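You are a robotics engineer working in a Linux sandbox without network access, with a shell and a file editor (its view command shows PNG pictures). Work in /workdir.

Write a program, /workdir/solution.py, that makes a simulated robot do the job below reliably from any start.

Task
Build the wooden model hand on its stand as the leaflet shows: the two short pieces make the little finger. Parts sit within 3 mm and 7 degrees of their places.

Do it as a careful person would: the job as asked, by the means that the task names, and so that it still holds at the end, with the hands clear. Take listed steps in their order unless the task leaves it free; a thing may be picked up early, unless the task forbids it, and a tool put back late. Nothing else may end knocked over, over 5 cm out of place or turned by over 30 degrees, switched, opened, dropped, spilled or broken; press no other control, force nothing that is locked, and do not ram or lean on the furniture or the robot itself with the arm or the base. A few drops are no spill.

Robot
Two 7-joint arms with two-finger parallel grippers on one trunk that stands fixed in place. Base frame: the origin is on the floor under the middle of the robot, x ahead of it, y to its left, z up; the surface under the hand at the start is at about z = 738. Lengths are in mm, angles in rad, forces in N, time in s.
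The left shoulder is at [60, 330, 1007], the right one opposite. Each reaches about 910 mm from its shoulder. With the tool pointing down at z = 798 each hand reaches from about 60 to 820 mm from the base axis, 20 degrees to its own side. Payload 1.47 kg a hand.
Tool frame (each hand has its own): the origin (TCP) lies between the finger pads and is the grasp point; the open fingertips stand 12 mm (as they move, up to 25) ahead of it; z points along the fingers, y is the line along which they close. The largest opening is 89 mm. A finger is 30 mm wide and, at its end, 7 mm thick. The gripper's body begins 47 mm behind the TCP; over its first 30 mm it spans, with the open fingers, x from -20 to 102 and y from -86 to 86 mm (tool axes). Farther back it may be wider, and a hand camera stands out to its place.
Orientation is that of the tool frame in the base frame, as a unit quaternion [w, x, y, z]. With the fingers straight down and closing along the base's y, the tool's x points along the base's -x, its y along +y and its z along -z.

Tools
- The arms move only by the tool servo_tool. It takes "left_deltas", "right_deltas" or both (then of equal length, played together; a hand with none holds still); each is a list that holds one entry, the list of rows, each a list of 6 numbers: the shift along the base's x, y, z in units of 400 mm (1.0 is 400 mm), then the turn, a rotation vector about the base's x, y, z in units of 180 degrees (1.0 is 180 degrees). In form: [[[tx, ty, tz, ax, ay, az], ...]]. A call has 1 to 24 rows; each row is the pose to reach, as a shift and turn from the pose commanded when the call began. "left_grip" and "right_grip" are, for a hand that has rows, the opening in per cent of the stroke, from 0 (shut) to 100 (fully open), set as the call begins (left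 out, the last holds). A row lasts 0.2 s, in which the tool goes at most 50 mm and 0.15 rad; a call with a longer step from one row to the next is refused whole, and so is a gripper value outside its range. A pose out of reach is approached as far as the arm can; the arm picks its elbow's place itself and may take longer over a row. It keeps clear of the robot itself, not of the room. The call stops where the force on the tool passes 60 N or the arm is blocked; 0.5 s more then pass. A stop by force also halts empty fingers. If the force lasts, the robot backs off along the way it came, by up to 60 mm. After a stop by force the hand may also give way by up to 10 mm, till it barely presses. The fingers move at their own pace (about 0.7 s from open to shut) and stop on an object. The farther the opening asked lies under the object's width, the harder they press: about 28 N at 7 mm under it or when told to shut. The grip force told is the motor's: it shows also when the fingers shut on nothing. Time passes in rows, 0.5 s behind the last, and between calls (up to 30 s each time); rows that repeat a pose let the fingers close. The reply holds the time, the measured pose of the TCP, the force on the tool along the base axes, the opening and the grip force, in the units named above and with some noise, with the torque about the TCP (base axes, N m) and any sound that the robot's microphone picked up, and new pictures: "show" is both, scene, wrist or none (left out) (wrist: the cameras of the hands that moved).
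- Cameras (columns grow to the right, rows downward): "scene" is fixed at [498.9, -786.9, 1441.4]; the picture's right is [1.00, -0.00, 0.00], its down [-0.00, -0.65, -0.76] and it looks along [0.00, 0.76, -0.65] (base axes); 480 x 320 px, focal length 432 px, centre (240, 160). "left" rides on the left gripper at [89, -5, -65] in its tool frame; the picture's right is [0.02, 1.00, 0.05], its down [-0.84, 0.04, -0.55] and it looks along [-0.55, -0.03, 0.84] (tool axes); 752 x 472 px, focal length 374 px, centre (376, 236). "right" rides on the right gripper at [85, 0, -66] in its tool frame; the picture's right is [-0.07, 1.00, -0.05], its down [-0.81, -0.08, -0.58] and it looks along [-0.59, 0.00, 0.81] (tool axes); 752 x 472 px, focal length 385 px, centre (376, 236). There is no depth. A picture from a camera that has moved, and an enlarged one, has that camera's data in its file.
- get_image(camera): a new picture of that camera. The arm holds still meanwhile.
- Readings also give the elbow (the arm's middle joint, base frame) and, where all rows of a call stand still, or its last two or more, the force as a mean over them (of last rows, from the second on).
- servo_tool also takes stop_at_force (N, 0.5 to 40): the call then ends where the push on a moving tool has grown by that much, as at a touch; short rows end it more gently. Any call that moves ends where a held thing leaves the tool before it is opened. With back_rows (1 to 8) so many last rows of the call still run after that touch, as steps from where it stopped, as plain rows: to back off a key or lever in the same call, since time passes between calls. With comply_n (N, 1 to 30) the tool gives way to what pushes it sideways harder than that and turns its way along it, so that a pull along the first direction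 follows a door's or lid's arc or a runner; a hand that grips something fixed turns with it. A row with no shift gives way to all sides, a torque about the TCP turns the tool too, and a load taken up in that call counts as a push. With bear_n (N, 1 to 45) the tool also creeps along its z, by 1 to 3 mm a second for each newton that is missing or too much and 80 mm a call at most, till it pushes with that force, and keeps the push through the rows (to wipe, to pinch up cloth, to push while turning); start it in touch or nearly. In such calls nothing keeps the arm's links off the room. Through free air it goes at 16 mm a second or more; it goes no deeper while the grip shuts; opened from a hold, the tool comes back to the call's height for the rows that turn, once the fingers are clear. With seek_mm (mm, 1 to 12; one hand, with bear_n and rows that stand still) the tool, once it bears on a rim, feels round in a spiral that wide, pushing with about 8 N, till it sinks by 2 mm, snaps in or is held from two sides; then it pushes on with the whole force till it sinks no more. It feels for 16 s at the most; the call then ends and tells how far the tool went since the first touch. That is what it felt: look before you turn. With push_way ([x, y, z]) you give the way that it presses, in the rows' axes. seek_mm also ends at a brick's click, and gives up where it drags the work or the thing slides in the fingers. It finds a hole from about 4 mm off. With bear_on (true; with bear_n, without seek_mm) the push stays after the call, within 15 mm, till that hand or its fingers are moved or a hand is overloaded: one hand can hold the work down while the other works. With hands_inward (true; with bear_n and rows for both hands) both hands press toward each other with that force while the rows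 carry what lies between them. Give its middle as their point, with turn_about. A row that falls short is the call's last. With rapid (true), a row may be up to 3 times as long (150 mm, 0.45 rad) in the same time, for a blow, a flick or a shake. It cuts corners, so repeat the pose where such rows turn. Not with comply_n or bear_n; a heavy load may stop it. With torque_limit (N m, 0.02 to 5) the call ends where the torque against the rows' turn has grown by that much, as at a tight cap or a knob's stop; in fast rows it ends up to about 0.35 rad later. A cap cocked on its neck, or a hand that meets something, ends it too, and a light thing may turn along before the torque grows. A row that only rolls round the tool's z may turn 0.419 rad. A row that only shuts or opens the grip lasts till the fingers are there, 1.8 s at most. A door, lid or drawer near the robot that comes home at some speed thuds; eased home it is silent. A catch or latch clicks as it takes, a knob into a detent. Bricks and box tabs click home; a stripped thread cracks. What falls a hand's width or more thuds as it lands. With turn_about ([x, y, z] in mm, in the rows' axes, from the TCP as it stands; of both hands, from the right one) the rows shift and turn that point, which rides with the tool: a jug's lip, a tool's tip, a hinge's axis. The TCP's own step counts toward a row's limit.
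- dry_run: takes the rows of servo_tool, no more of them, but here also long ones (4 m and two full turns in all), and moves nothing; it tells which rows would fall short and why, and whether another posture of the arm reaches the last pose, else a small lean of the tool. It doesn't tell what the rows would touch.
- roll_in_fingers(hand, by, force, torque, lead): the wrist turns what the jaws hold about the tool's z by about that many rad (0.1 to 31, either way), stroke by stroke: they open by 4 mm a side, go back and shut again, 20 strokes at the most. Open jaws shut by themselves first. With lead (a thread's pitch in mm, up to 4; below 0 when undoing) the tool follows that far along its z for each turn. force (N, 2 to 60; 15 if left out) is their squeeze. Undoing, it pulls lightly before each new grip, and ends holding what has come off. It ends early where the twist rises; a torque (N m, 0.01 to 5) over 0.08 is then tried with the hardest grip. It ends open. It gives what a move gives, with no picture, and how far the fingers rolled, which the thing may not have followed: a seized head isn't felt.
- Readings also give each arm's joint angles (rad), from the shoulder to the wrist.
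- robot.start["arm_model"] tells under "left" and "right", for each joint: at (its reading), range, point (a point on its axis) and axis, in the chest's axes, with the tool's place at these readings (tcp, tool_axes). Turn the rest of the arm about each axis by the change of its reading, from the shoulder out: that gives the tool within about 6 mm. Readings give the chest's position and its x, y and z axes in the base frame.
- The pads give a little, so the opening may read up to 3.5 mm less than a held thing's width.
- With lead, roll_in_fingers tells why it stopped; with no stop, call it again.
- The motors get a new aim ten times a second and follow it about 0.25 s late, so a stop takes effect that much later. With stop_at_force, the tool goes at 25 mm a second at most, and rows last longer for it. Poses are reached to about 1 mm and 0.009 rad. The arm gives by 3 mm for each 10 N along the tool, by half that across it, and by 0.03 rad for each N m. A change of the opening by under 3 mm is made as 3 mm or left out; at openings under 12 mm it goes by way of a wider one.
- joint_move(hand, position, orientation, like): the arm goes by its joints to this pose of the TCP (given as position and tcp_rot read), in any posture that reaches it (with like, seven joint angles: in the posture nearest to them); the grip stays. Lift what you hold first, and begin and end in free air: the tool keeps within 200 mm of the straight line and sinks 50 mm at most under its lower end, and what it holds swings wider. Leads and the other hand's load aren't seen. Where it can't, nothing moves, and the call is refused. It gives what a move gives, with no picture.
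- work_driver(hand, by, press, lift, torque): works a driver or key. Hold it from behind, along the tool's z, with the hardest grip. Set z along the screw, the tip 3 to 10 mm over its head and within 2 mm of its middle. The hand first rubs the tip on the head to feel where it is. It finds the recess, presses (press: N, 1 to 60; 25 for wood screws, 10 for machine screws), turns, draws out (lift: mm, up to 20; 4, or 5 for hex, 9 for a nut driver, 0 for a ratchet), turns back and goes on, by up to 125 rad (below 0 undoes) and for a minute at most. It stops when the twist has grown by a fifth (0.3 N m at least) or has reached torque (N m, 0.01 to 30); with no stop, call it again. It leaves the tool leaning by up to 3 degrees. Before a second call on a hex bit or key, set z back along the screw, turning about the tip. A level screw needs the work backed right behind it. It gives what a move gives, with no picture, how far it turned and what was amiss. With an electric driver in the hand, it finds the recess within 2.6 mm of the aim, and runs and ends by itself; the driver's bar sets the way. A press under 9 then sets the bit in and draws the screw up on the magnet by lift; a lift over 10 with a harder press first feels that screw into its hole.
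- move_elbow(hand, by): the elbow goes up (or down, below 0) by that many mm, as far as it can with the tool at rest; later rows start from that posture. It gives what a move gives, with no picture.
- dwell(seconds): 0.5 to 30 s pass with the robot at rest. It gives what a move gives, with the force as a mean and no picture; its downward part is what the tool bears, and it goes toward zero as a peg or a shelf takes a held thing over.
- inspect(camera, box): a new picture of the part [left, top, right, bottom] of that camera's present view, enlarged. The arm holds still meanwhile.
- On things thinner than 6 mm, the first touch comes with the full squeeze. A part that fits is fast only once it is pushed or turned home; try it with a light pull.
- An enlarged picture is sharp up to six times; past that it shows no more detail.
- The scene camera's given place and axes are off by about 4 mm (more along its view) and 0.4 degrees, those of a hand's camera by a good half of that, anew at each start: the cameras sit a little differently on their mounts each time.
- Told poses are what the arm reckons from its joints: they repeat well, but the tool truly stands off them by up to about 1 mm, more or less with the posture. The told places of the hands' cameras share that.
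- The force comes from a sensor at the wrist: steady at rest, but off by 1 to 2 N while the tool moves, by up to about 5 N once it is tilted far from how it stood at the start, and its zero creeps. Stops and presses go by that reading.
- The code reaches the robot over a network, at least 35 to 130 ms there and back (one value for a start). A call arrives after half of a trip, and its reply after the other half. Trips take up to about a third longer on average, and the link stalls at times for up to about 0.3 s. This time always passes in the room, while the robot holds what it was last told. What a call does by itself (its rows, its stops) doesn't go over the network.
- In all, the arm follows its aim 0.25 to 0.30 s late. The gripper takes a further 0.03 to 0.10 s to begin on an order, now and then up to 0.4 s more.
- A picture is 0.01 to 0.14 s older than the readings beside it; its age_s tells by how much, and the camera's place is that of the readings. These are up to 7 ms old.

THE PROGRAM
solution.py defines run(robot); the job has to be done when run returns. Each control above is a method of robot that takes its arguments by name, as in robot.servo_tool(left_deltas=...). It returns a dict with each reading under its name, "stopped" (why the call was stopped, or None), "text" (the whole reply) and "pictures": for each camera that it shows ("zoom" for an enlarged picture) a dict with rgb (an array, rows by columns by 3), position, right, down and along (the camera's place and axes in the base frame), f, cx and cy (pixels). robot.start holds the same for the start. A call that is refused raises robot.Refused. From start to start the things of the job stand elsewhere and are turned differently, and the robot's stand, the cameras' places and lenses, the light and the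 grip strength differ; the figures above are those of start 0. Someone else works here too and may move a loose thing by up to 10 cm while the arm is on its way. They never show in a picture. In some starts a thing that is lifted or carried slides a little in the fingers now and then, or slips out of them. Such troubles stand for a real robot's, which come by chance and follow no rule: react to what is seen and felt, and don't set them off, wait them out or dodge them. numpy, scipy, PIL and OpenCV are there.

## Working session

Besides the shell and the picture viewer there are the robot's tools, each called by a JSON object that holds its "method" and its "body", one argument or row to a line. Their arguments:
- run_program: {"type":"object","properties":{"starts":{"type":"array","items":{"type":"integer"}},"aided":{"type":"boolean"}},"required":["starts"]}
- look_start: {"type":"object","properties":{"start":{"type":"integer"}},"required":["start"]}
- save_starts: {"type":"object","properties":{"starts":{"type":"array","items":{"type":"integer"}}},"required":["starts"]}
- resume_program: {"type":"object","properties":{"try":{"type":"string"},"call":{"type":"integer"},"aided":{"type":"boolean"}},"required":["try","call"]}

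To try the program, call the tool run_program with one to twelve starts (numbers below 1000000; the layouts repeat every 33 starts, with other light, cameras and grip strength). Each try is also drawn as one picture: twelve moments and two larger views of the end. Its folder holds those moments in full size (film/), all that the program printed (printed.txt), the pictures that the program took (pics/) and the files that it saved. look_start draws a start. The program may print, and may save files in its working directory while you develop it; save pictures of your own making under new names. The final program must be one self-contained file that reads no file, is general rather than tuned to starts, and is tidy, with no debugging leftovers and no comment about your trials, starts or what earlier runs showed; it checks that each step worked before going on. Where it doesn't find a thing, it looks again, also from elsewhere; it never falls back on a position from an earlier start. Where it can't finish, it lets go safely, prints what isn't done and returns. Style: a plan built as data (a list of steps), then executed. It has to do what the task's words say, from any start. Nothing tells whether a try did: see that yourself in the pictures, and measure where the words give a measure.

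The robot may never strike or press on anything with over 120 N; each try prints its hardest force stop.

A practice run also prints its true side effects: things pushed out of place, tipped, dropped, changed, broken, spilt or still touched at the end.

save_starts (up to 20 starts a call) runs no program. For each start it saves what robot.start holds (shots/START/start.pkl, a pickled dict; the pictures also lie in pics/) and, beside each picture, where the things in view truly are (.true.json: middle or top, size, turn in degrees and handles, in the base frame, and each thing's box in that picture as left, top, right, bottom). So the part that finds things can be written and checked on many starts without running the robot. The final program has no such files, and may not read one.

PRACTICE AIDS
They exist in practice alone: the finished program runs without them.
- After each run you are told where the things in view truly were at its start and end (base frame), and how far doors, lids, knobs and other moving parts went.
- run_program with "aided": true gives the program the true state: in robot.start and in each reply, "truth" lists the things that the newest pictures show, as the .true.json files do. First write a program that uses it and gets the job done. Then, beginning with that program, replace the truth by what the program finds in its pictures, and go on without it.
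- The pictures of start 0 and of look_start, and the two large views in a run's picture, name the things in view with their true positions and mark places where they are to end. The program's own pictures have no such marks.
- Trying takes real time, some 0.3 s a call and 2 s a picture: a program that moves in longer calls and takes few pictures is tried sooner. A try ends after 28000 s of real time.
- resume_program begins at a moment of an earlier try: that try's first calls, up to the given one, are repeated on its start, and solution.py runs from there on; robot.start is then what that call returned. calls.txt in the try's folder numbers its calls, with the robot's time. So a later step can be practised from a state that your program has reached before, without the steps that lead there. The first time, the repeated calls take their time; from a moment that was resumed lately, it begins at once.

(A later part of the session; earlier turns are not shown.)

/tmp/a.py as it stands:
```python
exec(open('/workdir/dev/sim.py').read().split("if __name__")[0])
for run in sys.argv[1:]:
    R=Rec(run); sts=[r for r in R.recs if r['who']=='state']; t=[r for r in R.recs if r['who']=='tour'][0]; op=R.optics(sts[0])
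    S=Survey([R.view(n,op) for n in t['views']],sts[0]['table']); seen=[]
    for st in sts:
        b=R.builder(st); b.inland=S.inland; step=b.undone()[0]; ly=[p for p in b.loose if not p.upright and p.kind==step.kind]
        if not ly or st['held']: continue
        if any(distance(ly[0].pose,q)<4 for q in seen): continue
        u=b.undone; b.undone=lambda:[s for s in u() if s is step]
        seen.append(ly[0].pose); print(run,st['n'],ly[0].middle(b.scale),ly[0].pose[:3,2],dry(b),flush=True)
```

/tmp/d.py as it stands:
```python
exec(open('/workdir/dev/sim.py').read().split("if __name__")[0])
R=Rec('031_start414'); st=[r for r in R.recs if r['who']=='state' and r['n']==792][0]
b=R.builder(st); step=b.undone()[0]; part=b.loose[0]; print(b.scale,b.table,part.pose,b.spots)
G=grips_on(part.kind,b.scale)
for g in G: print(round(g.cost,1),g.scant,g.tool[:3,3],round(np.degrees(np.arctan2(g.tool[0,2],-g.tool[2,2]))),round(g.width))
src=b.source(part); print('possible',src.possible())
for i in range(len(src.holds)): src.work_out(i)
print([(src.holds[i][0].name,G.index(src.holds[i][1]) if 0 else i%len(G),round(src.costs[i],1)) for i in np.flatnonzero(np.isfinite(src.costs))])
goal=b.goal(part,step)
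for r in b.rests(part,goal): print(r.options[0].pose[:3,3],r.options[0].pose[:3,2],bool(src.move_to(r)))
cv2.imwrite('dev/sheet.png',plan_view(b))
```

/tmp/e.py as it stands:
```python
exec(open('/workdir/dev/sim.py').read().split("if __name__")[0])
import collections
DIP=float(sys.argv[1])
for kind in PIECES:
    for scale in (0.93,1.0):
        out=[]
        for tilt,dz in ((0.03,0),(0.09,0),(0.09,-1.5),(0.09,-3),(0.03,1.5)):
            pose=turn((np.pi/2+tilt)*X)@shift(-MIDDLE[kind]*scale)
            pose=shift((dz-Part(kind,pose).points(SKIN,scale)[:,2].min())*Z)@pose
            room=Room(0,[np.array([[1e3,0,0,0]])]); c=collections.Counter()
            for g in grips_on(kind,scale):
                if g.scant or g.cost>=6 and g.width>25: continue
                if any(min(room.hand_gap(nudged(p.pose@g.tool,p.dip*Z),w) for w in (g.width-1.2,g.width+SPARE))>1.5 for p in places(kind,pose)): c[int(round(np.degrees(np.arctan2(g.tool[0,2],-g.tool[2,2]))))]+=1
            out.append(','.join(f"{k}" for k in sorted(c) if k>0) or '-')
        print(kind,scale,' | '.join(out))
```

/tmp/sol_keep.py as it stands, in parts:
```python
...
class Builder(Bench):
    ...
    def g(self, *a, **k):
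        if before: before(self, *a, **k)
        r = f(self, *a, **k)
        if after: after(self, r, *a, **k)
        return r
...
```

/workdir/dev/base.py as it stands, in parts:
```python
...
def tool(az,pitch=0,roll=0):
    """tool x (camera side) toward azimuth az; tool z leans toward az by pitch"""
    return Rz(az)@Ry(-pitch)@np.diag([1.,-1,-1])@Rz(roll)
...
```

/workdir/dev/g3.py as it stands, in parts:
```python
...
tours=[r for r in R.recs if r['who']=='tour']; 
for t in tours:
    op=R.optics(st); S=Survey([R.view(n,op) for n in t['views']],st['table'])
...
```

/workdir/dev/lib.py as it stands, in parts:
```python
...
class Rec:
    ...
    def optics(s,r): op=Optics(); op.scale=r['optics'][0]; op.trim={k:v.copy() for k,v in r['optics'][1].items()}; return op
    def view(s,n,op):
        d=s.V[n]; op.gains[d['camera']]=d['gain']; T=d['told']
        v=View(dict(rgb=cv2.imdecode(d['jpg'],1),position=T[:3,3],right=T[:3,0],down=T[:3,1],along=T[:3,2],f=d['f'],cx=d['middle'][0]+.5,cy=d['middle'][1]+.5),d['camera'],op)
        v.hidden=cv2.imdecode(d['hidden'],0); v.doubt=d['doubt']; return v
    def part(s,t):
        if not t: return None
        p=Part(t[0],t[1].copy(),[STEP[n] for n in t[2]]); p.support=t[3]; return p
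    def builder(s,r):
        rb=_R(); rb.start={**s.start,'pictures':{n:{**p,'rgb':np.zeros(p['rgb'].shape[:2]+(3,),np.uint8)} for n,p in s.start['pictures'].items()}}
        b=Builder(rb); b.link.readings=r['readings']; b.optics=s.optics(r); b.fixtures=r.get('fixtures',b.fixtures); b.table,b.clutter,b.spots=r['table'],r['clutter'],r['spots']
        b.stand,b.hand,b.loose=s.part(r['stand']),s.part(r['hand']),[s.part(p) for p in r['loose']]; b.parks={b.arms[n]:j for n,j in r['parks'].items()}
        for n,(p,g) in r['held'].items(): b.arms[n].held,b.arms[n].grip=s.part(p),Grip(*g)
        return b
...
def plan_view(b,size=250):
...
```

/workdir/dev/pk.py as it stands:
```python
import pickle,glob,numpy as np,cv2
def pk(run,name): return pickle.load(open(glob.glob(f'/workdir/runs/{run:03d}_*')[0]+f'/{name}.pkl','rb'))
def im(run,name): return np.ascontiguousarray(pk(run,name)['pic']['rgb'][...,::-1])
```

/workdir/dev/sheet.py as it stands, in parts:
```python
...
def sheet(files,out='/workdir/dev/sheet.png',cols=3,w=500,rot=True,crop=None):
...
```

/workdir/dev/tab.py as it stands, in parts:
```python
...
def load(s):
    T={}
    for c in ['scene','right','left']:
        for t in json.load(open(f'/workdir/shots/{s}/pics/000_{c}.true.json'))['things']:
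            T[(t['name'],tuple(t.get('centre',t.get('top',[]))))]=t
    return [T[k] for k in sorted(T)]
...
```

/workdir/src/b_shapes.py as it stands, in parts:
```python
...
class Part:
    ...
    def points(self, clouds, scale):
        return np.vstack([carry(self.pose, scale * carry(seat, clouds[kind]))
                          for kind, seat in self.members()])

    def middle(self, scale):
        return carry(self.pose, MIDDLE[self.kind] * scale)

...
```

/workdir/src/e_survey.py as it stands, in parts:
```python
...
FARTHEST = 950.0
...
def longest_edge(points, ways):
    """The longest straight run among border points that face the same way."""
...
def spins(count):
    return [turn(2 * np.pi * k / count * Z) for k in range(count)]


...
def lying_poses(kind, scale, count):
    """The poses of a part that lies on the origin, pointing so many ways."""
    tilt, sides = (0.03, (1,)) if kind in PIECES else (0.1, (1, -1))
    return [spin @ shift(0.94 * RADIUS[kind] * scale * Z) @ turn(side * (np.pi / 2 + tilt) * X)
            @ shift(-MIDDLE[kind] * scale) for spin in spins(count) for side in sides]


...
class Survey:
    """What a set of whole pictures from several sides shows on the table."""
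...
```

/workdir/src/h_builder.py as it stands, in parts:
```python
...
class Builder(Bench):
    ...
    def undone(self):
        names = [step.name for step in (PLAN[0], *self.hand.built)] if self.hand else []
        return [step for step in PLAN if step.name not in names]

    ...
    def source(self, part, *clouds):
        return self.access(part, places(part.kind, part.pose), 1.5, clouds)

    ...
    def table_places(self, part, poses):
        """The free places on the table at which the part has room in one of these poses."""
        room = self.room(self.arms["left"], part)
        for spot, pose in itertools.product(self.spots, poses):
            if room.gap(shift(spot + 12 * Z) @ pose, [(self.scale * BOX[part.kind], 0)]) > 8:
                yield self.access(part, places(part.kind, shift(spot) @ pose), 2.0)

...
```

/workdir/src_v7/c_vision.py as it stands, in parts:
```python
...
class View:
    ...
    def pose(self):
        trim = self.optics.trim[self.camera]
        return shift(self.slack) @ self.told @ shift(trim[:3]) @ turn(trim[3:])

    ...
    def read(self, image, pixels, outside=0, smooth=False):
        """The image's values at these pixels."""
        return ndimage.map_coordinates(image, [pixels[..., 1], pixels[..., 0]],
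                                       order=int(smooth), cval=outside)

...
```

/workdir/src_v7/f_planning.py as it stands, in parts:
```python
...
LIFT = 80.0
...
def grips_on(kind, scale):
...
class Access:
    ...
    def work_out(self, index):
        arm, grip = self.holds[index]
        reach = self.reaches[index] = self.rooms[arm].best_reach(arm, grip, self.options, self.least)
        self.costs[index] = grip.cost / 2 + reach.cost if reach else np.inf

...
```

```bash
cd /workdir && grep -n "scant\|DIP\|\.dip\| dip" src/*.py; cat src/d_arms.py
```

```text
src/d_arms.py:7:# A grip's tool pose is given in the frame of the part. In a scant grip the pads reach so little
src/d_arms.py:9:Grip = namedtuple("Grip", "cost tool width scant", defaults=[False])
src/f_planning.py:9:DIP = 5.5
src/f_planning.py:14:Place = namedtuple("Place", "cost pose up lift dip", defaults=[LIFT, 0])
src/f_planning.py:68:        over = nudged(tool, place.dip * Z)
src/f_planning.py:158:            yield Grip(0.5 * pitch ** 2 + weakness, tool, width, min(beside.max(), -beside.min()) < DIP)
src/f_planning.py:206:    return [Place(abs(lean), pose, unit(Z + lean * axis), dip=DIP) for pose in poses for lean in (0, 0.5, -0.5)]
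src/f_planning.py:217:    costs = [np.inf if grip.scant and place.dip else place.cost for place in options]
src/h_builder.py:223:            seen = self.grasp(arm, part, grip, take.place.dip)
src/h_builder.py:234:    def grasp(self, arm, part, grip, dip):
src/h_builder.py:236:        tool = nudged(part.pose @ grip.tool, dip * Z)
src/h_builder.py:247:        if dip:
# -------------------------------------------------------------------- arms

STROKE = 88.7
EASY_POSTURE = np.array([0, 0, 0, 1.7, 0, 1.3, 0])
SKEW = np.cross(np.eye(3)[:, None], -np.eye(3))

# A grip's tool pose is given in the frame of the part. In a scant grip the pads reach so little
# past the part's middle that they would miss it if the table stopped them early.
Grip = namedtuple("Grip", "cost tool width scant", defaults=[False])


class Setback(Exception):
    """A step did not go as planned; it may be tried anew."""


class Link:
    """The robot's controls and its latest readings."""

    def __init__(self, robot):
        self.robot = robot
        self.readings = robot.start

    def call(self, control, **arguments):
        try:
            reply = getattr(self.robot, control)(**arguments)
        except self.robot.Refused as refusal:
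            raise Setback(f"{control} was refused: {refusal}") from None
        if "left_position" in reply:
            self.readings = reply
        return reply


class Arm:
    """One arm: its readings, its kinematics and its plain moves."""

    def __init__(self, link, name):
        self.link, self.name = link, name
        start = link.robot.start
        model = start["arm_model"][name]
        chest = np.array(start["chest position"], float)
        self.zero = np.array(model["at"])
        self.limits = np.array(model["range"]) + [0.12, -0.12]
        self.limits[3] = [0.72, 2.75]
        self.points = np.array(model["point"]) + chest
        self.axes = unit(np.array(model["axis"], float))
        self.skews = np.einsum("ji,ikl->jkl", self.axes, SKEW)
        self.tool = shift(model["tcp"] + chest)
        self.tool[:3, :3] = Rotation.from_matrix(np.array(model["tool_axes"]).T).as_matrix()
        self.shoulder = self.points[0]
        self.side = np.sign(self.shoulder[1])
        self.mount = inverse(self.pose) @ camera_pose(start["pictures"][name])
        self.held = None
        self.grip = None
        self.shunned, self.trail = [], []

    @property
    def pose(self):
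        w, x, y, z = self.link.readings[f"{self.name}_tcp_rot"]
        pose = shift(self.link.readings[f"{self.name}_position"])
        pose[:3, :3] = Rotation.from_quat([x, y, z, w]).as_matrix()
        return pose

    @property
    def joints(self):
        return np.array(self.link.readings[f"{self.name}_joint angles"], float)

    @property
    def opening(self):
        return self.link.readings[f"{self.name}_opening"]

    def frames(self, joints):
        """The tool's pose, and a point and the axis of each joint."""
        a = (joints - self.zero)[:, None, None]
        turns = np.eye(3) + np.sin(a) * self.skews + (1 - np.cos(a)) * (self.skews @ self.skews)
        chain = np.tile(np.eye(4), (7, 1, 1))
        chain[:, :3, :3] = turns
        chain[:, :3, 3] = self.points - np.einsum("jkl,jl->jk", turns, self.points)
        for j in range(1, 7):
            chain[j] = chain[j - 1] @ chain[j]
        points = np.einsum("jkl,jl->jk", chain[:, :3, :3], self.points) + chain[:, :3, 3]
        return chain[6] @ self.tool, points, np.einsum("jkl,jl->jk", chain[:, :3, :3], self.axes)

    def skeleton(self, joints):
        """Points along the middle of the links, from the shoulder to the flange."""
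        tool, points, _ = self.frames(joints)
        knots = [points[0], points[3], points[4], carry(tool, -250 * Z), carry(tool, -200 * Z)]
        return np.vstack([np.linspace(a, b, n) for a, b, n in zip(knots, knots[1:], (6, 8, 3, 2))])

    def hulls(self):
        """Convex solids that enclose the arm as it stands, each with a margin."""
        hand = [(carry(self.pose, corners(*box)), 1.0 if i < 2 else 3.0)
                for i, box in enumerate(hand_boxes(self.opening))]
        bones = self.skeleton(self.joints)
        return hand + [(bones[i:i + 2], 62.0) for i in range(len(bones) - 1)]

    def beyond_grip(self, points, eye):
        """Whether the points lie on the far side of what the fingers hold, as seen from the eye."""
        side = carry(inverse(self.pose), eye)[1]
        return abs(side) > 60 and np.all(carry(inverse(self.pose), points)[:, 1] * side < 0)

    def strain(self, tools):
        """A quick cost of one or many poses, from how far the arm stretches and the wrist rolls."""
        x, z, tcp = (tools[..., :3, column] for column in (0, 2, 3))
        out = tcp - 247 * z - self.shoulder
        across = unit(out - np.sum(out * z, -1, keepdims=True) * z)
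        stretch = np.linalg.norm(out - 76 * across, axis=-1)
        roll = np.arccos(np.clip(np.sum(unit(across + 0.5 * Z) * x, -1), -1, 1))
        return np.where(stretch > 640, np.inf, (np.maximum(stretch - 540, 0) / 70) ** 2 + 0.15 * roll ** 2)

    def slope(self, joints, goal):
        """How the tool's pose changes with the joints, and how far it is from the goal."""
        tool, points, axes = self.frames(joints)
        move, rotvec = between(tool, goal)
        return np.vstack([np.cross(axes, tool[:3, 3] - points).T / 300, axes.T]), np.r_[move / 300, rotvec]

    def posture(self, goal):
        """Joint angles for this pose with the elbow up, or None."""
        hand = carry(goal, [[0, 0, 20], [100, 0, -80], [0, 0, -200]]) - self.shoulder
        if np.isinf(self.strain(goal)) or np.hypot(*hand.T[:2]).min() < 150:
            return None
        rest = EASY_POSTURE.copy()
        rest[0] = self.axes[0, 2] * heading(carry(goal, -247 * Z) - self.shoulder)
        joints = rest.copy()
        weights = np.array([0.3, 0, 0.6, 0, 0.15, 0, 0])
        for count in range(40):
            slope, error = self.slope(joints, goal)
            if count > 10 and np.abs(error).max() < 3e-4:
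                joints[6] = (joints[6] + np.pi) % (2 * np.pi) - np.pi
                inside = np.all((joints > self.limits[:, 0]) & (joints < self.limits[:, 1]))
                nimble = np.linalg.svd(slope, compute_uv=False)[-1] > 0.11
                shunned = any(np.abs(joints - other).max() < 0.4 for other in self.shunned)
                return joints if inside and nimble and not shunned else None
            solver = np.linalg.solve(slope @ slope.T + 1e-4 * np.eye(6), slope).T
            ease = weights * (rest - joints) * (count < 10)
            step = solver @ (error - slope @ ease) + ease
            joints += step * min(1, 0.6 / max(np.abs(step).max(), 1e-9))
            joints[3] = max(joints[3], 0.55)
        return None

    def withdrawn(self, joints, height, pull):
        """The nearest posture that has the TCP at least this high, and so much nearer to the trunk."""
        goal = self.frames(joints)[0]
        goal[:3, 3] = [*goal[:2, 3] - pull * unit(goal[:2, 3]), max(goal[2, 3], height)]
        for _ in range(6):
            slope, error = self.slope(joints, goal)
            step = slope.T @ np.linalg.solve(slope @ slope.T + 0.003 * np.eye(6), error)
            joints = np.clip(joints + 0.8 * step, *self.limits.T)
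        return joints

    def aimed(self, eye, target, roll=0.0):
        """The tool's pose that has the camera look from the eye at the target."""
        along = unit(target - eye)
        right = unit(np.cross(along, Z + 0.5 * X))
        pose = shift(eye)
        pose[:3, :3] = np.array([right, np.cross(along, right), along]).T
        return pose @ turn(roll * Z) @ inverse(self.mount)

    def lookouts(self, eye, target):
        away = unit((eye - self.shoulder) * [1, 1, 0])
        return (self.aimed(eye + out * away, target, roll) for out in (0, 40, -40, 90, -100) for roll in (0, 0.8, -0.8))

    def hold(self, part, width):
        self.held, self.grip = part, Grip(0, inverse(part.pose) @ self.pose, width)

    def moved(self, reply):
        """Carries the held part's pose along, and notices if it is gone."""
        if self.held:
            self.held.pose = self.pose @ inverse(self.grip.tool)
            if self.opening < 1.2:
                part, self.held = self.held, None
                raise Setback(f"the {part.kind} is no longer in the fingers")
        return reply["stopped"]

    def servo(self, rows, **options):
        rows = [[float(v) for v in np.r_[move / 400, rotvec / np.pi]] for move, rotvec in rows]
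        return self.moved(self.link.call("servo_tool", **{f"{self.name}_deltas": [rows]}, **options))

    def slide(self, goal, pace=20.0, force=None):
        """Goes straight to the goal, by pace mm a row; returns why it stopped, if it did."""
        move, rotvec = between(self.pose, goal)
        if np.linalg.norm(rotvec) < 0.009:
            rotvec = np.zeros(3)
        count = int(np.clip(np.ceil(max(np.linalg.norm(move) / pace,
                                        np.linalg.norm(rotvec) / 0.1)), 1, 23))
        shares = [*np.arange(1, count + 1) / count, 1.0]
        options = {"stop_at_force": force} if force else {}
        return self.servo([(move * s, rotvec * s) for s in shares], **options)

    def set_opening(self, width):
        percent = float(np.clip(100 * width / STROKE, 0, 100))
        self.servo([(np.zeros(3), np.zeros(3))] * 3, **{f"{self.name}_grip": percent})

    def swing(self, joints, halvings=2):
        """Goes by the joints to this posture, in shorter legs if the robot refuses a long one."""
        goal = self.frames(joints)[0]
        x, y, z, w = Rotation.from_matrix(goal[:3, :3]).as_quat().tolist()
        self.trail = [*self.trail[-5:], self.joints, joints]
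        try:
            reply = self.link.call("joint_move", hand=self.name, position=goal[:3, 3].tolist(),
                                   orientation=[w, x, y, z], like=joints.tolist())
        except Setback:
            if not halvings:
                raise
            self.swing((self.joints + joints) / 2, halvings - 1)
            self.swing(joints, halvings - 1)
            return
        stopped = self.moved(reply)
        if distance(self.pose, goal) > 10:
            raise Setback(f"the {self.name} arm fell short: {stopped}")
```

```bash
cd /workdir && python - <<'E'
import sys; sys.path.insert(0,'/workdir/dev'); from ed import sub
sub('d',('''# A grip's tool pose is given in the frame of the part. In a scant grip the pads reach so little
# past the part's middle that they would miss it if the table stopped them early.
Grip = namedtuple("Grip", "cost tool width scant", defaults=[False])
''','''# A grip's tool pose is given in the frame of the part. The pads reach "dip" mm past the part's
# middle; on a lying part they feel their way down by that much, as the table may stop them.
LEAST_DIP, MOST_DIP = 5.5, 8.5
Grip = namedtuple("Grip", "cost tool width dip", defaults=[LEAST_DIP])
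'''))
sub('f',('''DIP = 5.5
''',''),('''# A part leaves its place by "lift" mm along "up". Over the last "dip" mm the fingers feel their
# way down to it, as they may touch the table there.
Place = namedtuple("Place", "cost pose up lift dip", defaults=[LIFT, 0])
''','''# A part leaves its place by "lift" mm along "up".
Place = namedtuple("Place", "cost pose up lift lying", defaults=[LIFT, False])
'''),('''place.dip * Z''','''place.lying * grip.dip * Z'''),
('''min(beside.max(), -beside.min()) < DIP)''','''min(beside.max(), -beside.min(), MOST_DIP))'''),
('''dip=DIP)''','''lying=True)'''),
('''grip.scant and place.dip else''','''place.lying and grip.dip < LEAST_DIP else'''))
sub('h',('''take.place.dip)''','''take.place.lying * grip.dip)'''))
E
sed -i 's/g.scant or/g.dip<5.5 or/; s/p.dip\*Z/g.dip*Z/' /tmp/e.py; python /tmp/e.py 0; sed -i 's/^for g in G.*//' /tmp/d.py; python /tmp/d.py;  python /tmp/a.py 031_start414 031_start412
```

```text
thumb 0.93 60,75,90,110,120 | 60,75,90,110,120 | 60,75,90,110,120 | 60,75,90,110,120 | 60,75,90,110,120
thumb 1.0 60,75,90,110,120 | 60,75,90,110,120 | 60,75,90,110,120 | 60,75,90,110,120 | 60,75,90,110,120
long joint 0.93 60,75,90,110,120 | 60,75,90,110,120 | 60,90,110,120 | 60,90,110,120 | 60,75,90,110,120
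long joint 1.0 60,75,90,110,120 | 60,75,90,110,120 | 60,75,90,110,120 | 60,90,110,120 | 60,75,90,110,120
short joint 0.93 90,110,120 | 90,110,120 | 90,110,120 | 90,110,120 | 75,90,110,120
short joint 1.0 90,110,120 | 90,110,120 | 90,110,120 | 90,110,120 | 75,90,110,120
long tip 0.93 60,75,90,110,120 | 60,75,90,110,120 | 60,75,90,110,120 | 60,90,110,120 | 60,75,90,110,120
long tip 1.0 60,75,90,110,120 | 60,75,90,110,120 | 60,75,90,110,120 | 60,90,110,120 | 60,75,90,110,120
short tip 0.93 60,90,110,120 | 60,90,110,120 | 90,110,120 | 90,110,120 | 60,75,90,110,120
short tip 1.0 60,75,90,110,120 | 60,90,110,120 | 60,90,110,120 | 90,110,120 | 60,75,90,110,120
0.9601036342023462 735.5256717423723 [[  -0.85    0.03    0.53  606.97]
 [   0.53    0.07    0.85 -109.89]
 [  -0.01    1.     -0.08  743.12]
 [   0.      0.      0.      1.  ]] [array([508.  , -56.  , 735.53]), array([424.  , -92.  , 735.53]), array([588.  , -12.  , 735.53]), array([ 652.  , -184.  ,  735.53]), array([308.  ,  16.  , 735.53]), array([ 704.  , -108.  ,  735.53]), array([ 404.  , -180.  ,  735.53])]
possible True
[('left', np.int64(30), np.float64(2.9)), ('left', np.int64(72), np.float64(2.8)), ('left', np.int64(73), np.float64(3.9)), ('left', np.int64(114), np.float64(3.8)), ('left', np.int64(120), np.float64(3.8)), ('left', np.int64(127), np.float64(5.0)), ('left', np.int64(129), np.float64(6.0)), ('left', np.int64(131), np.float64(5.3)), ('left', np.int64(141), np.float64(5.0)), ('left', np.int64(153), np.float64(5.1)), ('right', np.int64(30), np.float64(1.3)), ('right', np.int64(72), np.float64(1.1)), ('right', np.int64(73), np.float64(2.2)), ('right', np.int64(114), np.float64(2.2)), ('right', np.int64(120), np.float64(3.0)), ('right', np.int64(126), np.float64(4.3)), ('right', np.int64(127), np.float64(3.8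)), ('right', np.int64(128), np.float64(4.8)), ('right', np.int64(129), np.float64(4.4)), ('right', np.int64(130), np.float64(4.9)), ('right', np.int64(131), np.float64(4.3)), ('right', np.int64(134), np.float64(6.4)), ('right', np.int64(137), np.float64(6.0)), ('right', np.int64(141), np.float64(5.1)), ('right', np.int64(142), np.float64(5.6)), ('right', np.int64(153), np.float64(5.3))]
[508.   -56.   735.53] [0. 0. 1.] False
[424.   -92.   735.53] [0. 0. 1.] False
[588.   -12.   735.53] [0. 0. 1.] False
[ 652.   -184.    735.53] [0. 0. 1.] False
[308.    16.   735.53] [0. 0. 1.] False
[ 704.   -108.    735.53] [0. 0. 1.] False
[ 404.   -180.    735.53] [0. 0. 1.] False
031_start414 164 [632.09 -22.15 746.68] [-0.51  0.86 -0.04] ok   2s j6 l90_/2.2
Still running in the background as job /tmp/bash_jobs.1000/d7881b81334d (pid 13484).
```

View /workdir/dev/sheet.png

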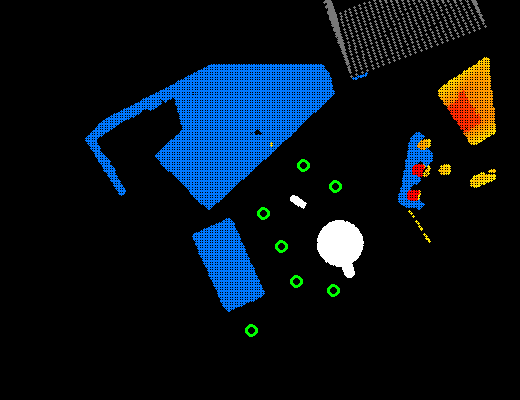

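```bash
cd /workdir && kill -- -$(cat /tmp/bash_jobs.1000/d7881b81334d/pid); cat > /tmp/f.py <<'E'
exec(open('/workdir/dev/lib.py').read())
Survey.carve=lambda *a:None
for d in sys.argv[1:]:
    run=d.split('/')[-1]
    try: R=Rec(run)
    except Exception as e: continue
    sts=[r for r in R.recs if r['who']=='state']; tours=[r for r in R.recs if r['who']=='tour']
    if not sts: continue
    st=sts[-1]; op=R.optics(st); out=[]
    for t in tours[:6]:
        S=Survey([R.view(n,op) for n in t['views']],st['table'])
        out.append(' '.join(f"({l.middle[0]:.0f},{l.middle[1]:.0f} h{l.half:.0f})" for l in S.leaflets))
    print(run,int(run.split('start')[1])%33,' | '.join(out),flush=True)
E
timeout 500 python /tmp/f.py runs/031_* runs/027_*
```

```text
031_start401 5 (867,115 h223) | (868,114 h222) | (868,114 h222) | (867,113 h222) | (866,116 h219) | (868,114 h222)
031_start404 8 (732,80 h221) (1012,-340 h66) | (730,83 h221) (1013,-339 h66) | (731,81 h223) (1012,-340 h66)
031_start410 14 (768,-16 h223) (989,-431 h94) | (767,-16 h223) (979,-423 h82) | (767,-16 h223) (977,-423 h63) | (768,-18 h224) (986,-431 h93) | (768,-16 h223) | (768,-16 h223) (954,-403 h50)
031_start412 16 (722,259 h210) | (722,259 h211) | (722,259 h211) | (721,259 h211) | (721,260 h210) | (722,259 h211)
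031_start414 18 (739,-33 h216) (948,-326 h119) | (738,-32 h217) (968,-375 h173) | (739,-33 h216) (955,-344 h139) | (738,-32 h217) (973,-392 h186) | (740,-32 h216) (956,-349 h143) | (739,-33 h216) (957,-350 h145)
031_start418 22 (764,152 h232) | (764,152 h232) | (764,152 h232) | (764,152 h232) | (764,152 h232) | (764,152 h232)
031_start423 27 (756,345 h290) | (756,345 h290) | (763,341 h296)
031_start424 28 (885,-67 h290) | (885,-67 h290) | (886,-68 h288) | (884,-67 h290) | (885,-67 h290) | (885,-67 h290)
027_start344 14 (764,-13 h223) (984,-426 h93) | (763,-12 h223) (987,-427 h93) | (766,-16 h223) (986,-428 h90) | (764,-14 h221) (988,-430 h93) | (765,-15 h222) | (765,-15 h222) (983,-425 h89)
027_start346 16 (721,259 h209) | (722,258 h210)
027_start349 19 (808,-26 h217) | (808,-26 h217) | (809,-29 h219)
027_start352 22 (765,153 h231) | (764,156 h232) | (766,152 h233) | (765,152 h232) | (764,154 h230) | (765,153 h232)
027_start356 26 (822,70 h225) | (821,71 h224) | (820,70 h224) | (822,68 h227) | (821,71 h224) | (821,71 h224)
```

```bash
cd /workdir && sed -i 's/tours\[:6\]/tours/' /tmp/f.py && python /tmp/f.py runs/031_start414; grep -v "^$" runs/031_start414/printed.txt | grep -i "side\|STOP" | tail
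```

```text
031_start414 18 (739,-33 h216) (948,-326 h119) | (738,-32 h217) (968,-375 h173) | (739,-33 h216) (955,-344 h139) | (738,-32 h217) (973,-392 h186) | (740,-32 h216) (956,-349 h143) | (739,-33 h216) (957,-350 h145) | (738,-32 h217) (966,-371 h168) | (739,-33 h216) (955,-344 h139) | (738,-32 h217) (972,-388 h182) | (740,-32 h216) (956,-349 h143) | (739,-33 h216) (957,-350 h145)
[882 t1741 c694]   STOP servo_tool 6 stopped in row 17 (right hand): the force on the tool changed by as much as was asked; the commanded pose now lies on the row's line, as far along as the tool got
```

```bash
cd /workdir && cat > /tmp/g.py <<'E'
import pickle,sys,numpy as np,glob
tot=bad=0
for d in sys.argv[1:]:
    try: start,recs,V=pickle.load(open(d+'/rec.pkl','rb'))
    except Exception as e: continue
    seen=[]
    for r in recs:
        if r['who']=='state':
            c=r['clutter']; l=c[(c[:,3]>12.9)&(c[:,3]<13.1)]
            key=(len(c),)
            if key in [s[0] for s in seen]: continue
            seen.append((key,r['n'],l[0,:2].round() if len(l) else np.zeros(2),int((c[:,3]==2).sum())))
    if not seen: continue
    P=np.array([s[2] for s in seen]); tot+=len(P)
    if np.ptp(P,axis=0).max()>40 or max(s[3] for s in seen)>4500: bad+=1; print(d,[(s[1],*map(int,s[2]),s[3]) for s in seen])
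print(tot,bad)
E
timeout 550 python /tmp/g.py runs/02[0-9]_* runs/03*
```

```text
runs/031_start414 [(79, 606, 121, 2256), (164, 604, 122, 2014), (320, 606, 121, 2239), (582, 604, 122, 2278), (626, 607, 121, 2112), (675, 606, 121, 2148), (710, 604, 123, 1951), (760, 606, 121, 2253), (792, 917, -224, 7841), (842, 607, 121, 2105), (876, 606, 121, 2115)]
290 1
```

```bash
cd /workdir && sed -i 's/for t in tours:/for t in tours[:1]:/' /tmp/f.py && python /tmp/f.py runs/028_* runs/029_* runs/030_* > /tmp/l0.txt; python - <<'E'
import sys; sys.path.insert(0,'/workdir/dev'); from ed import sub
sub('e',('''        """The lower edges of the kit's leaflet and of one that stands to its right."""''','''        """The lower edges of the kit's leaflet, which is the nearest, and of one that stands to its right."""'''),
('''        leaflets = []
        while len(leaflets) < 2 and likely.sum() > 20:
            leaflet = longest_edge(points[likely], ways[likely])
            if leaflet.half < 45:
                break
            leaflets.append(leaflet)
            likely &= (ways @ leaflet.back > 0.8) & ((points - leaflet.middle) @ leaflet.right > leaflet.half)
''','''        leaflets, chosen = [], likely & (np.linalg.norm(points, axis=1) < FARTHEST + 120)
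        while len(leaflets) < 2 and chosen.sum() > 20:
            middle, back, right, _ = longest_edge(points[chosen], ways[chosen])
            chosen = likely & (np.abs((points - middle) @ back) < 12)
            leaflet = longest_edge(points[chosen], ways[chosen])
            if leaflet.half < 45:
                break
            leaflets.append(leaflet)
            likely &= (ways @ back > 0.8) & ((points - leaflet.middle) @ right > leaflet.half)
            chosen = likely
'''))
E
python /tmp/f.py runs/028_* runs/029_* runs/030_* > /tmp/l1.txt; paste /tmp/l0.txt /tmp/l1.txt | sed 's/0[0-9]*_start//g'
```

```text
363 0 (773,-68 h225) (1016,-395 h112)	363 0 (773,-68 h225) (1016,-395 h112)
364 1 (788,98 h208) (990,-277 h107)	364 1 (788,98 h208) (990,-277 h107)
365 2 (826,68 h206) (879,-466 h88)	365 2 (826,68 h206) (879,-466 h88)
366 3 (784,110 h232)	366 3 (784,110 h232)
367 4 (722,70 h173) (996,-376 h105)	367 4 (722,70 h173) (996,-376 h105)
368 5 (867,113 h222)	368 5 (867,113 h222)
369 6 (752,323 h228)	369 6 (752,323 h228)
370 7 (732,192 h205) (1018,-19 h53)	370 7 (732,192 h205) (1018,-19 h53)
371 8 (732,78 h220) (1012,-340 h66)	371 8 (732,78 h220) (1012,-340 h66)
372 9 (556,587 h222) (978,498 h66)	372 9 (556,588 h222) (978,498 h66)
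373 10 (760,262 h216) (1013,-39 h58)	373 10 (760,262 h216) (1013,-39 h58)
374 11 (814,4 h240) (1007,-293 h81)	374 11 (814,4 h240) (1007,-293 h81)
375 12 (661,-102 h229) (648,-498 h69)	375 12 (661,-102 h229) (648,-498 h69)
376 13 (849,-78 h371)	376 13 (849,-78 h371)
377 14 (765,-15 h222) (960,-403 h48)	377 14 (765,-15 h222) (960,-403 h48)
378 15 (784,16 h236) (992,-362 h140)	378 15 (784,16 h236) (992,-362 h140)
379 16 (722,261 h211)	379 16 (722,261 h211)
380 17 (818,-2 h221) (803,-524 h87)	380 17 (818,-2 h221) (803,-524 h87)
381 18 (738,-30 h216) (950,-316 h109)	381 18 (738,-30 h216) (950,-316 h109)
382 19 (808,-26 h219)	382 19 (808,-26 h219)
383 20 (760,284 h213) (1013,160 h57)	383 20 (760,284 h213) (1013,160 h57)
384 21 (646,252 h233) (944,-46 h59)	384 21 (646,252 h233) (944,-46 h59)
385 22 (764,152 h232)	385 22 (764,152 h232)
386 23 (699,183 h208)	386 23 (699,183 h208)
387 24 (728,281 h220)	387 24 (728,281 h220)
388 25 (834,16 h220) (1004,-300 h80)	388 25 (868,-49 h293)
389 26 (820,70 h224)	389 26 (820,70 h224)
390 27 (757,343 h290)	390 27 (757,343 h290)
391 28 (882,-64 h283)	391 28 (882,-64 h283)
392 29 (826,20 h269)	392 29 (826,20 h269)
393 30 (662,-20 h216) (670,-526 h88)	393 30 (662,-20 h216) (670,-526 h88)
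394 31 (748,344 h212)	394 31 (748,344 h212)
395 32 (728,-120 h212)	395 32 (728,-120 h212)
```

```bash
cd /workdir && cat > /tmp/d.py <<'E'
exec(open('/workdir/dev/sim.py').read().split("if __name__")[0])
R=Rec('031_start414'); st=[r for r in R.recs if r['who']=='state' and r['n']==int(sys.argv[1])][0]
b=R.builder(st); step=b.undone()[0]; part=b.loose[0]; print(part.middle(b.scale),part.pose[:3,2])
G=grips_on(part.kind,b.scale)
pitch=lambda g:int(round(np.degrees(np.arctan2(g.tool[0,2],-g.tool[2,2])))) if g.width<25 else 999
def able(a):
    for i in range(len(a.holds)):
        if np.isfinite(a.costs[i]): a.work_out(i)
    return sorted({a.holds[i][0].name[0]+str(pitch(a.holds[i][1])) for i in np.flatnonzero(np.isfinite(a.costs))})
src=b.source(part); print('src',able(src))
goal=b.goal(part,step); print('goal',able(goal))
for r in b.table_places(part,spins(1)): print(r.options[0].pose[:3,3],able(r))
for r in itertools.islice(b.table_places(part,lying_poses(part.kind,b.scale,6)),12): print(r.options[0].pose[:3,3],r.options[0].pose[:3,2],able(r))
cv2.imwrite('dev/sheet.png',plan_view(b))
E
timeout 500 python /tmp/d.py 876
```

```text
[ 652.99 -109.81  743.21] [-0.05  1.   -0.05]
src ['l-60', 'l60', 'l75', 'l999', 'r-110', 'r-90', 'r110', 'r120', 'r75', 'r90', 'r999']
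goal ['l-20', 'r0', 'r20']
[508.   -56.   735.53] ['l-20', 'l0', 'l20', 'l40', 'l60', 'r-20', 'r0', 'r20', 'r40', 'r60']
[424.   -92.   735.53] ['l-20', 'l0', 'l20', 'l40', 'l60', 'r-20', 'r0', 'r20', 'r40', 'r60']
[592.   -20.   735.53] ['l-20', 'l0', 'l20', 'l40', 'l60', 'r-20', 'r0', 'r20', 'r40', 'r60']
[336.   -56.   735.53] ['l-20', 'l0', 'l20', 'l40', 'l60', 'r-20', 'r0', 'r20', 'r40', 'r60']
[ 588.   -112.    735.53] ['l-20', 'l0', 'l20', 'l40', 'l60', 'r-20', 'r0', 'r20', 'r40', 'r60']
[ 648.   -208.    735.53] ['l20', 'l40', 'l60', 'r-20', 'r0', 'r20', 'r40', 'r60']
[ 404.   -180.    735.53] ['l-20', 'l20', 'l40', 'l60', 'r-20', 'r20', 'r40', 'r60']
[508.   -39.19 742.8 ] [ 0.   -1.   -0.03] ['l-110', 'l-90', 'l110', 'l120', 'l999', 'r-110', 'r-90', 'r110', 'r120', 'r999']
[493.44 -47.59 742.8 ] [ 0.87 -0.5  -0.03] ['l-110', 'l110', 'l120', 'l90', 'l999', 'r-110', 'r-60', 'r-90', 'r110', 'r120', 'r60', 'r90', 'r999']
[493.44 -64.41 742.8 ] [ 0.87  0.5  -0.03] ['l-110', 'l-60', 'l-90', 'l110', 'l120', 'l60', 'l90', 'l999', 'r110', 'r90', 'r999']
[508.   -72.81 742.8 ] [ 0.    1.   -0.03] ['l-40', 'l-60', 'l-90', 'l110', 'l90', 'l999', 'r-60', 'r-90', 'r110', 'r90', 'r999']
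[522.56 -64.41 742.8 ] [-0.87  0.5  -0.03] ['l-110', 'l-40', 'l-90', 'l999', 'r-110', 'r-40', 'r-60', 'r-90', 'r110', 'r120', 'r90', 'r999']
[522.56 -47.59 742.8 ] [-0.87 -0.5  -0.03] ['l-110', 'l-40', 'l-60', 'l-90', 'l110', 'l120', 'l60', 'l90', 'l999', 'r-110', 'r-90', 'r999']
[424.   -75.19 742.8 ] [ 0.   -1.   -0.03] ['l-110', 'l-90', 'l110', 'l120', 'l999', 'r-110', 'r-90', 'r110', 'r120', 'r999']
[409.44 -83.59 742.8 ] [ 0.87 -0.5  -0.03] ['l-110', 'l-90', 'l110', 'l120', 'l999', 'r-110', 'r-90', 'r110', 'r120', 'r999']
[ 409.44 -100.41  742.8 ] [ 0.87  0.5  -0.03] ['l-110', 'l-40', 'l-60', 'l-90', 'l110', 'l120', 'l60', 'l90', 'l999', 'r110', 'r60', 'r90', 'r999']
[ 424.   -108.81  742.8 ] [ 0.    1.   -0.03] ['l-40', 'l-60', 'l-90', 'l110', 'l90', 'l999', 'r-40', 'r-60', 'r-90', 'r110', 'r90', 'r999']
[ 438.56 -100.41  742.8 ] [-0.87  0.5  -0.03] ['l-60', 'l-90', 'l110', 'l90', 'l999', 'r-40', 'r-60', 'r-90', 'r110', 'r60', 'r90', 'r999']
[438.56 -83.59 742.8 ] [-0.87 -0.5  -0.03] ['l-110', 'l-40', 'l-60', 'l-90', 'l110', 'l120', 'l60', 'l90', 'l999', 'r-110', 'r-90', 'r999']
```

```bash
cd /workdir && sed -i 's/str(pitch(a.holds\[i\]\[1\]))/str(pitch(a.holds[i][1]))+("."+str(i%len(G)) if pitch(a.holds[i][1]) in (60,75) else "")/; s/,12): print/,3): print/' /tmp/d.py && timeout 200 python /tmp/d.py 876 | cut -c1-400; timeout 250 python /tmp/a.py 031_start414
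```

```text
[ 652.99 -109.81  743.21] [-0.05  1.   -0.05]
src ['l-60', 'l60.62', 'l75.68', 'l999', 'r-110', 'r-90', 'r110', 'r120', 'r75.68', 'r90', 'r999']
goal ['l-20', 'r0', 'r20']
[508.   -56.   735.53] ['l-20', 'l0', 'l20', 'l40', 'l60.104', 'l60.105', 'l60.106', 'l60.107', 'l60.108', 'l60.20', 'l60.21', 'l60.22', 'l60.23', 'l60.24', 'l60.63', 'l60.64', 'l60.65', 'l60.66', 'r-20', 'r0', 'r20', 'r40', 'r60.104', 'r60.105', 'r60.106', 'r60.107', 'r60.108', 'r60.21', 'r60.22', 'r60.23', 'r60.24', 'r60.64', 'r60.65', 'r60.66']
[424.   -92.   735.53] ['l-20', 'l0', 'l20', 'l40', 'l60.104', 'l60.105', 'l60.106', 'l60.107', 'l60.108', 'l60.20', 'l60.21', 'l60.22', 'l60.23', 'l60.24', 'l60.63', 'l60.64', 'l60.65', 'l60.66', 'r-20', 'r0', 'r20', 'r40', 'r60.104', 'r60.105', 'r60.106', 'r60.107', 'r60.108', 'r60.20', 'r60.21', 'r60.22', 'r60.23', 'r60.24', 'r60.63', 'r60.64', 'r60.65', 'r60.66']
[592.   -20.   735.53] ['l-20', 'l0', 'l20', 'l40', 'l60.104', 'l60.105', 'l60.106', 'l60.107', 'l60.108', 'l60.20', 'l60.21', 'l60.22', 'l60.23', 'l60.24', 'l60.63', 'l60.64', 'l60.65', 'l60.66', 'r-20', 'r0', 'r20', 'r40', 'r60.104', 'r60.105', 'r60.106', 'r60.107', 'r60.108', 'r60.20', 'r60.21', 'r60.22', 'r60.23', 'r60.24', 'r60.63', 'r60.64', 'r60.65', 'r60.66']
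[336.   -56.   735.53] ['l-20', 'l0', 'l20', 'l40', 'l60.104', 'l60.105', 'l60.106', 'l60.107', 'l60.108', 'l60.20', 'l60.21', 'l60.22', 'l60.23', 'l60.24', 'l60.63', 'l60.64', 'l60.65', 'l60.66', 'r-20', 'r0', 'r20', 'r40', 'r60.104', 'r60.105', 'r60.106', 'r60.107', 'r60.108', 'r60.20', 'r60.21', 'r60.22', 'r60.23', 'r60.24', 'r60.63', 'r60.64', 'r60.65', 'r60.66']
[ 588.   -112.    735.53] ['l-20', 'l0', 'l20', 'l40', 'l60.104', 'l60.105', 'l60.106', 'l60.107', 'l60.108', 'l60.20', 'l60.21', 'l60.22', 'l60.23', 'l60.24', 'l60.63', 'l60.64', 'l60.65', 'l60.66', 'r-20', 'r0', 'r20', 'r40', 'r60.104', 'r60.105', 'r60.106', 'r60.107', 'r60.108', 'r60.20', 'r60.21', 'r60.22', 'r60.23', 'r60.24', 'r60.63', 'r60.64', 'r60.65', 'r60.66']
[ 648.   -208.    735.53] ['l20', 'l40', 'l60.104', 'l60.105', 'l60.106', 'l60.107', 'l60.108', 'l60.20', 'l60.21', 'l60.22', 'l60.23', 'l60.24', 'l60.63', 'l60.64', 'l60.65', 'l60.66', 'r-20', 'r0', 'r20', 'r40', 'r60.104', 'r60.105', 'r60.106', 'r60.107', 'r60.108', 'r60.20', 'r60.21', 'r60.22', 'r60.23', 'r60.24', 'r60.63', 'r60.64', 'r60.65', 'r60.66']
[ 404.   -180.    735.53] ['l-20', 'l20', 'l40', 'l60.104', 'l60.105', 'l60.106', 'l60.107', 'l60.108', 'l60.20', 'l60.21', 'l60.22', 'l60.23', 'l60.24', 'l60.63', 'l60.64', 'l60.65', 'l60.66', 'r-20', 'r20', 'r40', 'r60.104', 'r60.105', 'r60.106', 'r60.107', 'r60.108', 'r60.20', 'r60.21', 'r60.22', 'r60.23', 'r60.24', 'r60.63', 'r60.64', 'r60.65', 'r60.66']
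[508.   -39.19 742.8 ] [ 0.   -1.   -0.03] ['l-110', 'l-90', 'l110', 'l120', 'l999', 'r-110', 'r-90', 'r110', 'r120', 'r999']
[493.44 -47.59 742.8 ] [ 0.87 -0.5  -0.03] ['l-110', 'l110', 'l120', 'l90', 'l999', 'r-110', 'r-60', 'r-90', 'r110', 'r120', 'r60.62', 'r90', 'r999']
[493.44 -64.41 742.8 ] [ 0.87  0.5  -0.03] ['l-110', 'l-60', 'l-90', 'l110', 'l120', 'l60.62', 'l90', 'l999', 'r110', 'r90', 'r999']
031_start414 164 [632.09 -22.15 746.68] [-0.51  0.86 -0.04] ok   2s j6 l90_/2.2
```

```bash
cd /workdir && python - <<'E'
import sys; sys.path.insert(0,'/workdir/dev'); from ed import sub
sub('d',('''LEAST_DIP, MOST_DIP = 5.5, 8.5
Grip = namedtuple("Grip", "cost tool width dip", defaults=[LEAST_DIP])''','''LEAST_DIP, MOST_DIP = 4.0, 8.5
Grip = namedtuple("Grip", "cost tool width dip", defaults=[5.5])'''))
sub('f',('''[-110, -90, -75, -60, -40, 110, 120]''','''[-110, -90, -75, -60, -45, -33, 110, 120]'''),
('''        beside = across[np.abs(heights - heights[line].min() - length / 2) < 0.6] - contact
        if length > 5:
''','''        past = sorted(np.max(np.sign(pitch) * (across - contact)[np.abs(heights - height) < 0.6])
                      for height in heights[line].min() + np.arange(length))
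        if length > 5:
'''),('''min(beside.max(), -beside.min(), MOST_DIP)''','''min(past[-6], MOST_DIP)'''))
E
sed -i 's/g.dip<5.5 or/g.dip<LEAST_DIP or/; s/ if k>0)/ if abs(k)<80)/' /tmp/e.py; python /tmp/e.py 0;  timeout 250 python /tmp/a.py 031_start414
```

```text
thumb 0.93 -75,-60,-45,-33,60,75 | -75,-60,-45,-33,60,75 | -75,-60,-45,-33,60,75 | -75,-60,-45,-33,60,75 | -75,-60,-45,-33,60,75
thumb 1.0 -75,-60,-45,-33,60,75 | -75,-60,-45,-33,60,75 | -75,-60,-45,-33,60,75 | -75,-60,-45,-33,60,75 | -75,-60,-45,-33,60,75
long joint 0.93 -75,-60,-45,-33,60,75 | -75,-60,-45,-33,60,75 | -75,-60,-45,-33,60,75 | -60,-45,-33,60 | -75,-60,-45,-33,60,75
long joint 1.0 -75,-60,-45,-33,60,75 | -75,-60,-45,-33,60,75 | -75,-60,-45,-33,60,75 | -60,-45,-33,60,75 | -75,-60,-45,-33,60,75
short joint 0.93 -45,-33 | -45,-33 | -45,-33 | -33 | -45,-33,75
short joint 1.0 -60,-45,-33,60,75 | -60,-45,-33,60 | -45,-33 | -45,-33 | -60,-45,-33,60,75
long tip 0.93 -75,-60,-45,-33,60,75 | -75,-60,-45,-33,60,75 | -75,-60,-45,-33,60,75 | -75,-60,-45,-33,60,75 | -75,-60,-45,-33,60,75
long tip 1.0 -75,-60,-45,-33,60,75 | -75,-60,-45,-33,60,75 | -75,-60,-45,-33,60,75 | -75,-60,-45,-33,60,75 | -75,-60,-45,-33,60,75
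short tip 0.93 -75,-60,-45,-33,60,75 | -75,-60,-45,-33,60,75 | -60,-45,-33,60 | - | -75,-60,-45,-33,60,75
short tip 1.0 -75,-60,-45,-33,60,75 | -75,-60,-45,-33,60,75 | -60,-45,-33,60 | -60,-33,60 | -75,-60,-45,-33,60,75
031_start414 164 [632.09 -22.15 746.68] [-0.51  0.86 -0.04] ok   1s j6 l60_/2.0
031_start414 582 [ 709.01 -136.67  741.95] [ 0.81  0.58 -0.05] ok   60s j15 r90_/8.7>LAY l60_/2.6>REST r0/0.9
031_start414 626 [692.09 -91.68 742.87] [ 0.99  0.1  -0.06] ok   62s j15 r110_/2.4>LAY l60_/2.6>REST r0/0.9
031_start414 675 [ 699.38 -139.93  739.74] [ 0.57  0.82 -0.07] ok   60s j15 r110_/3.4>LAY l60_/2.6>REST r0/0.9
```

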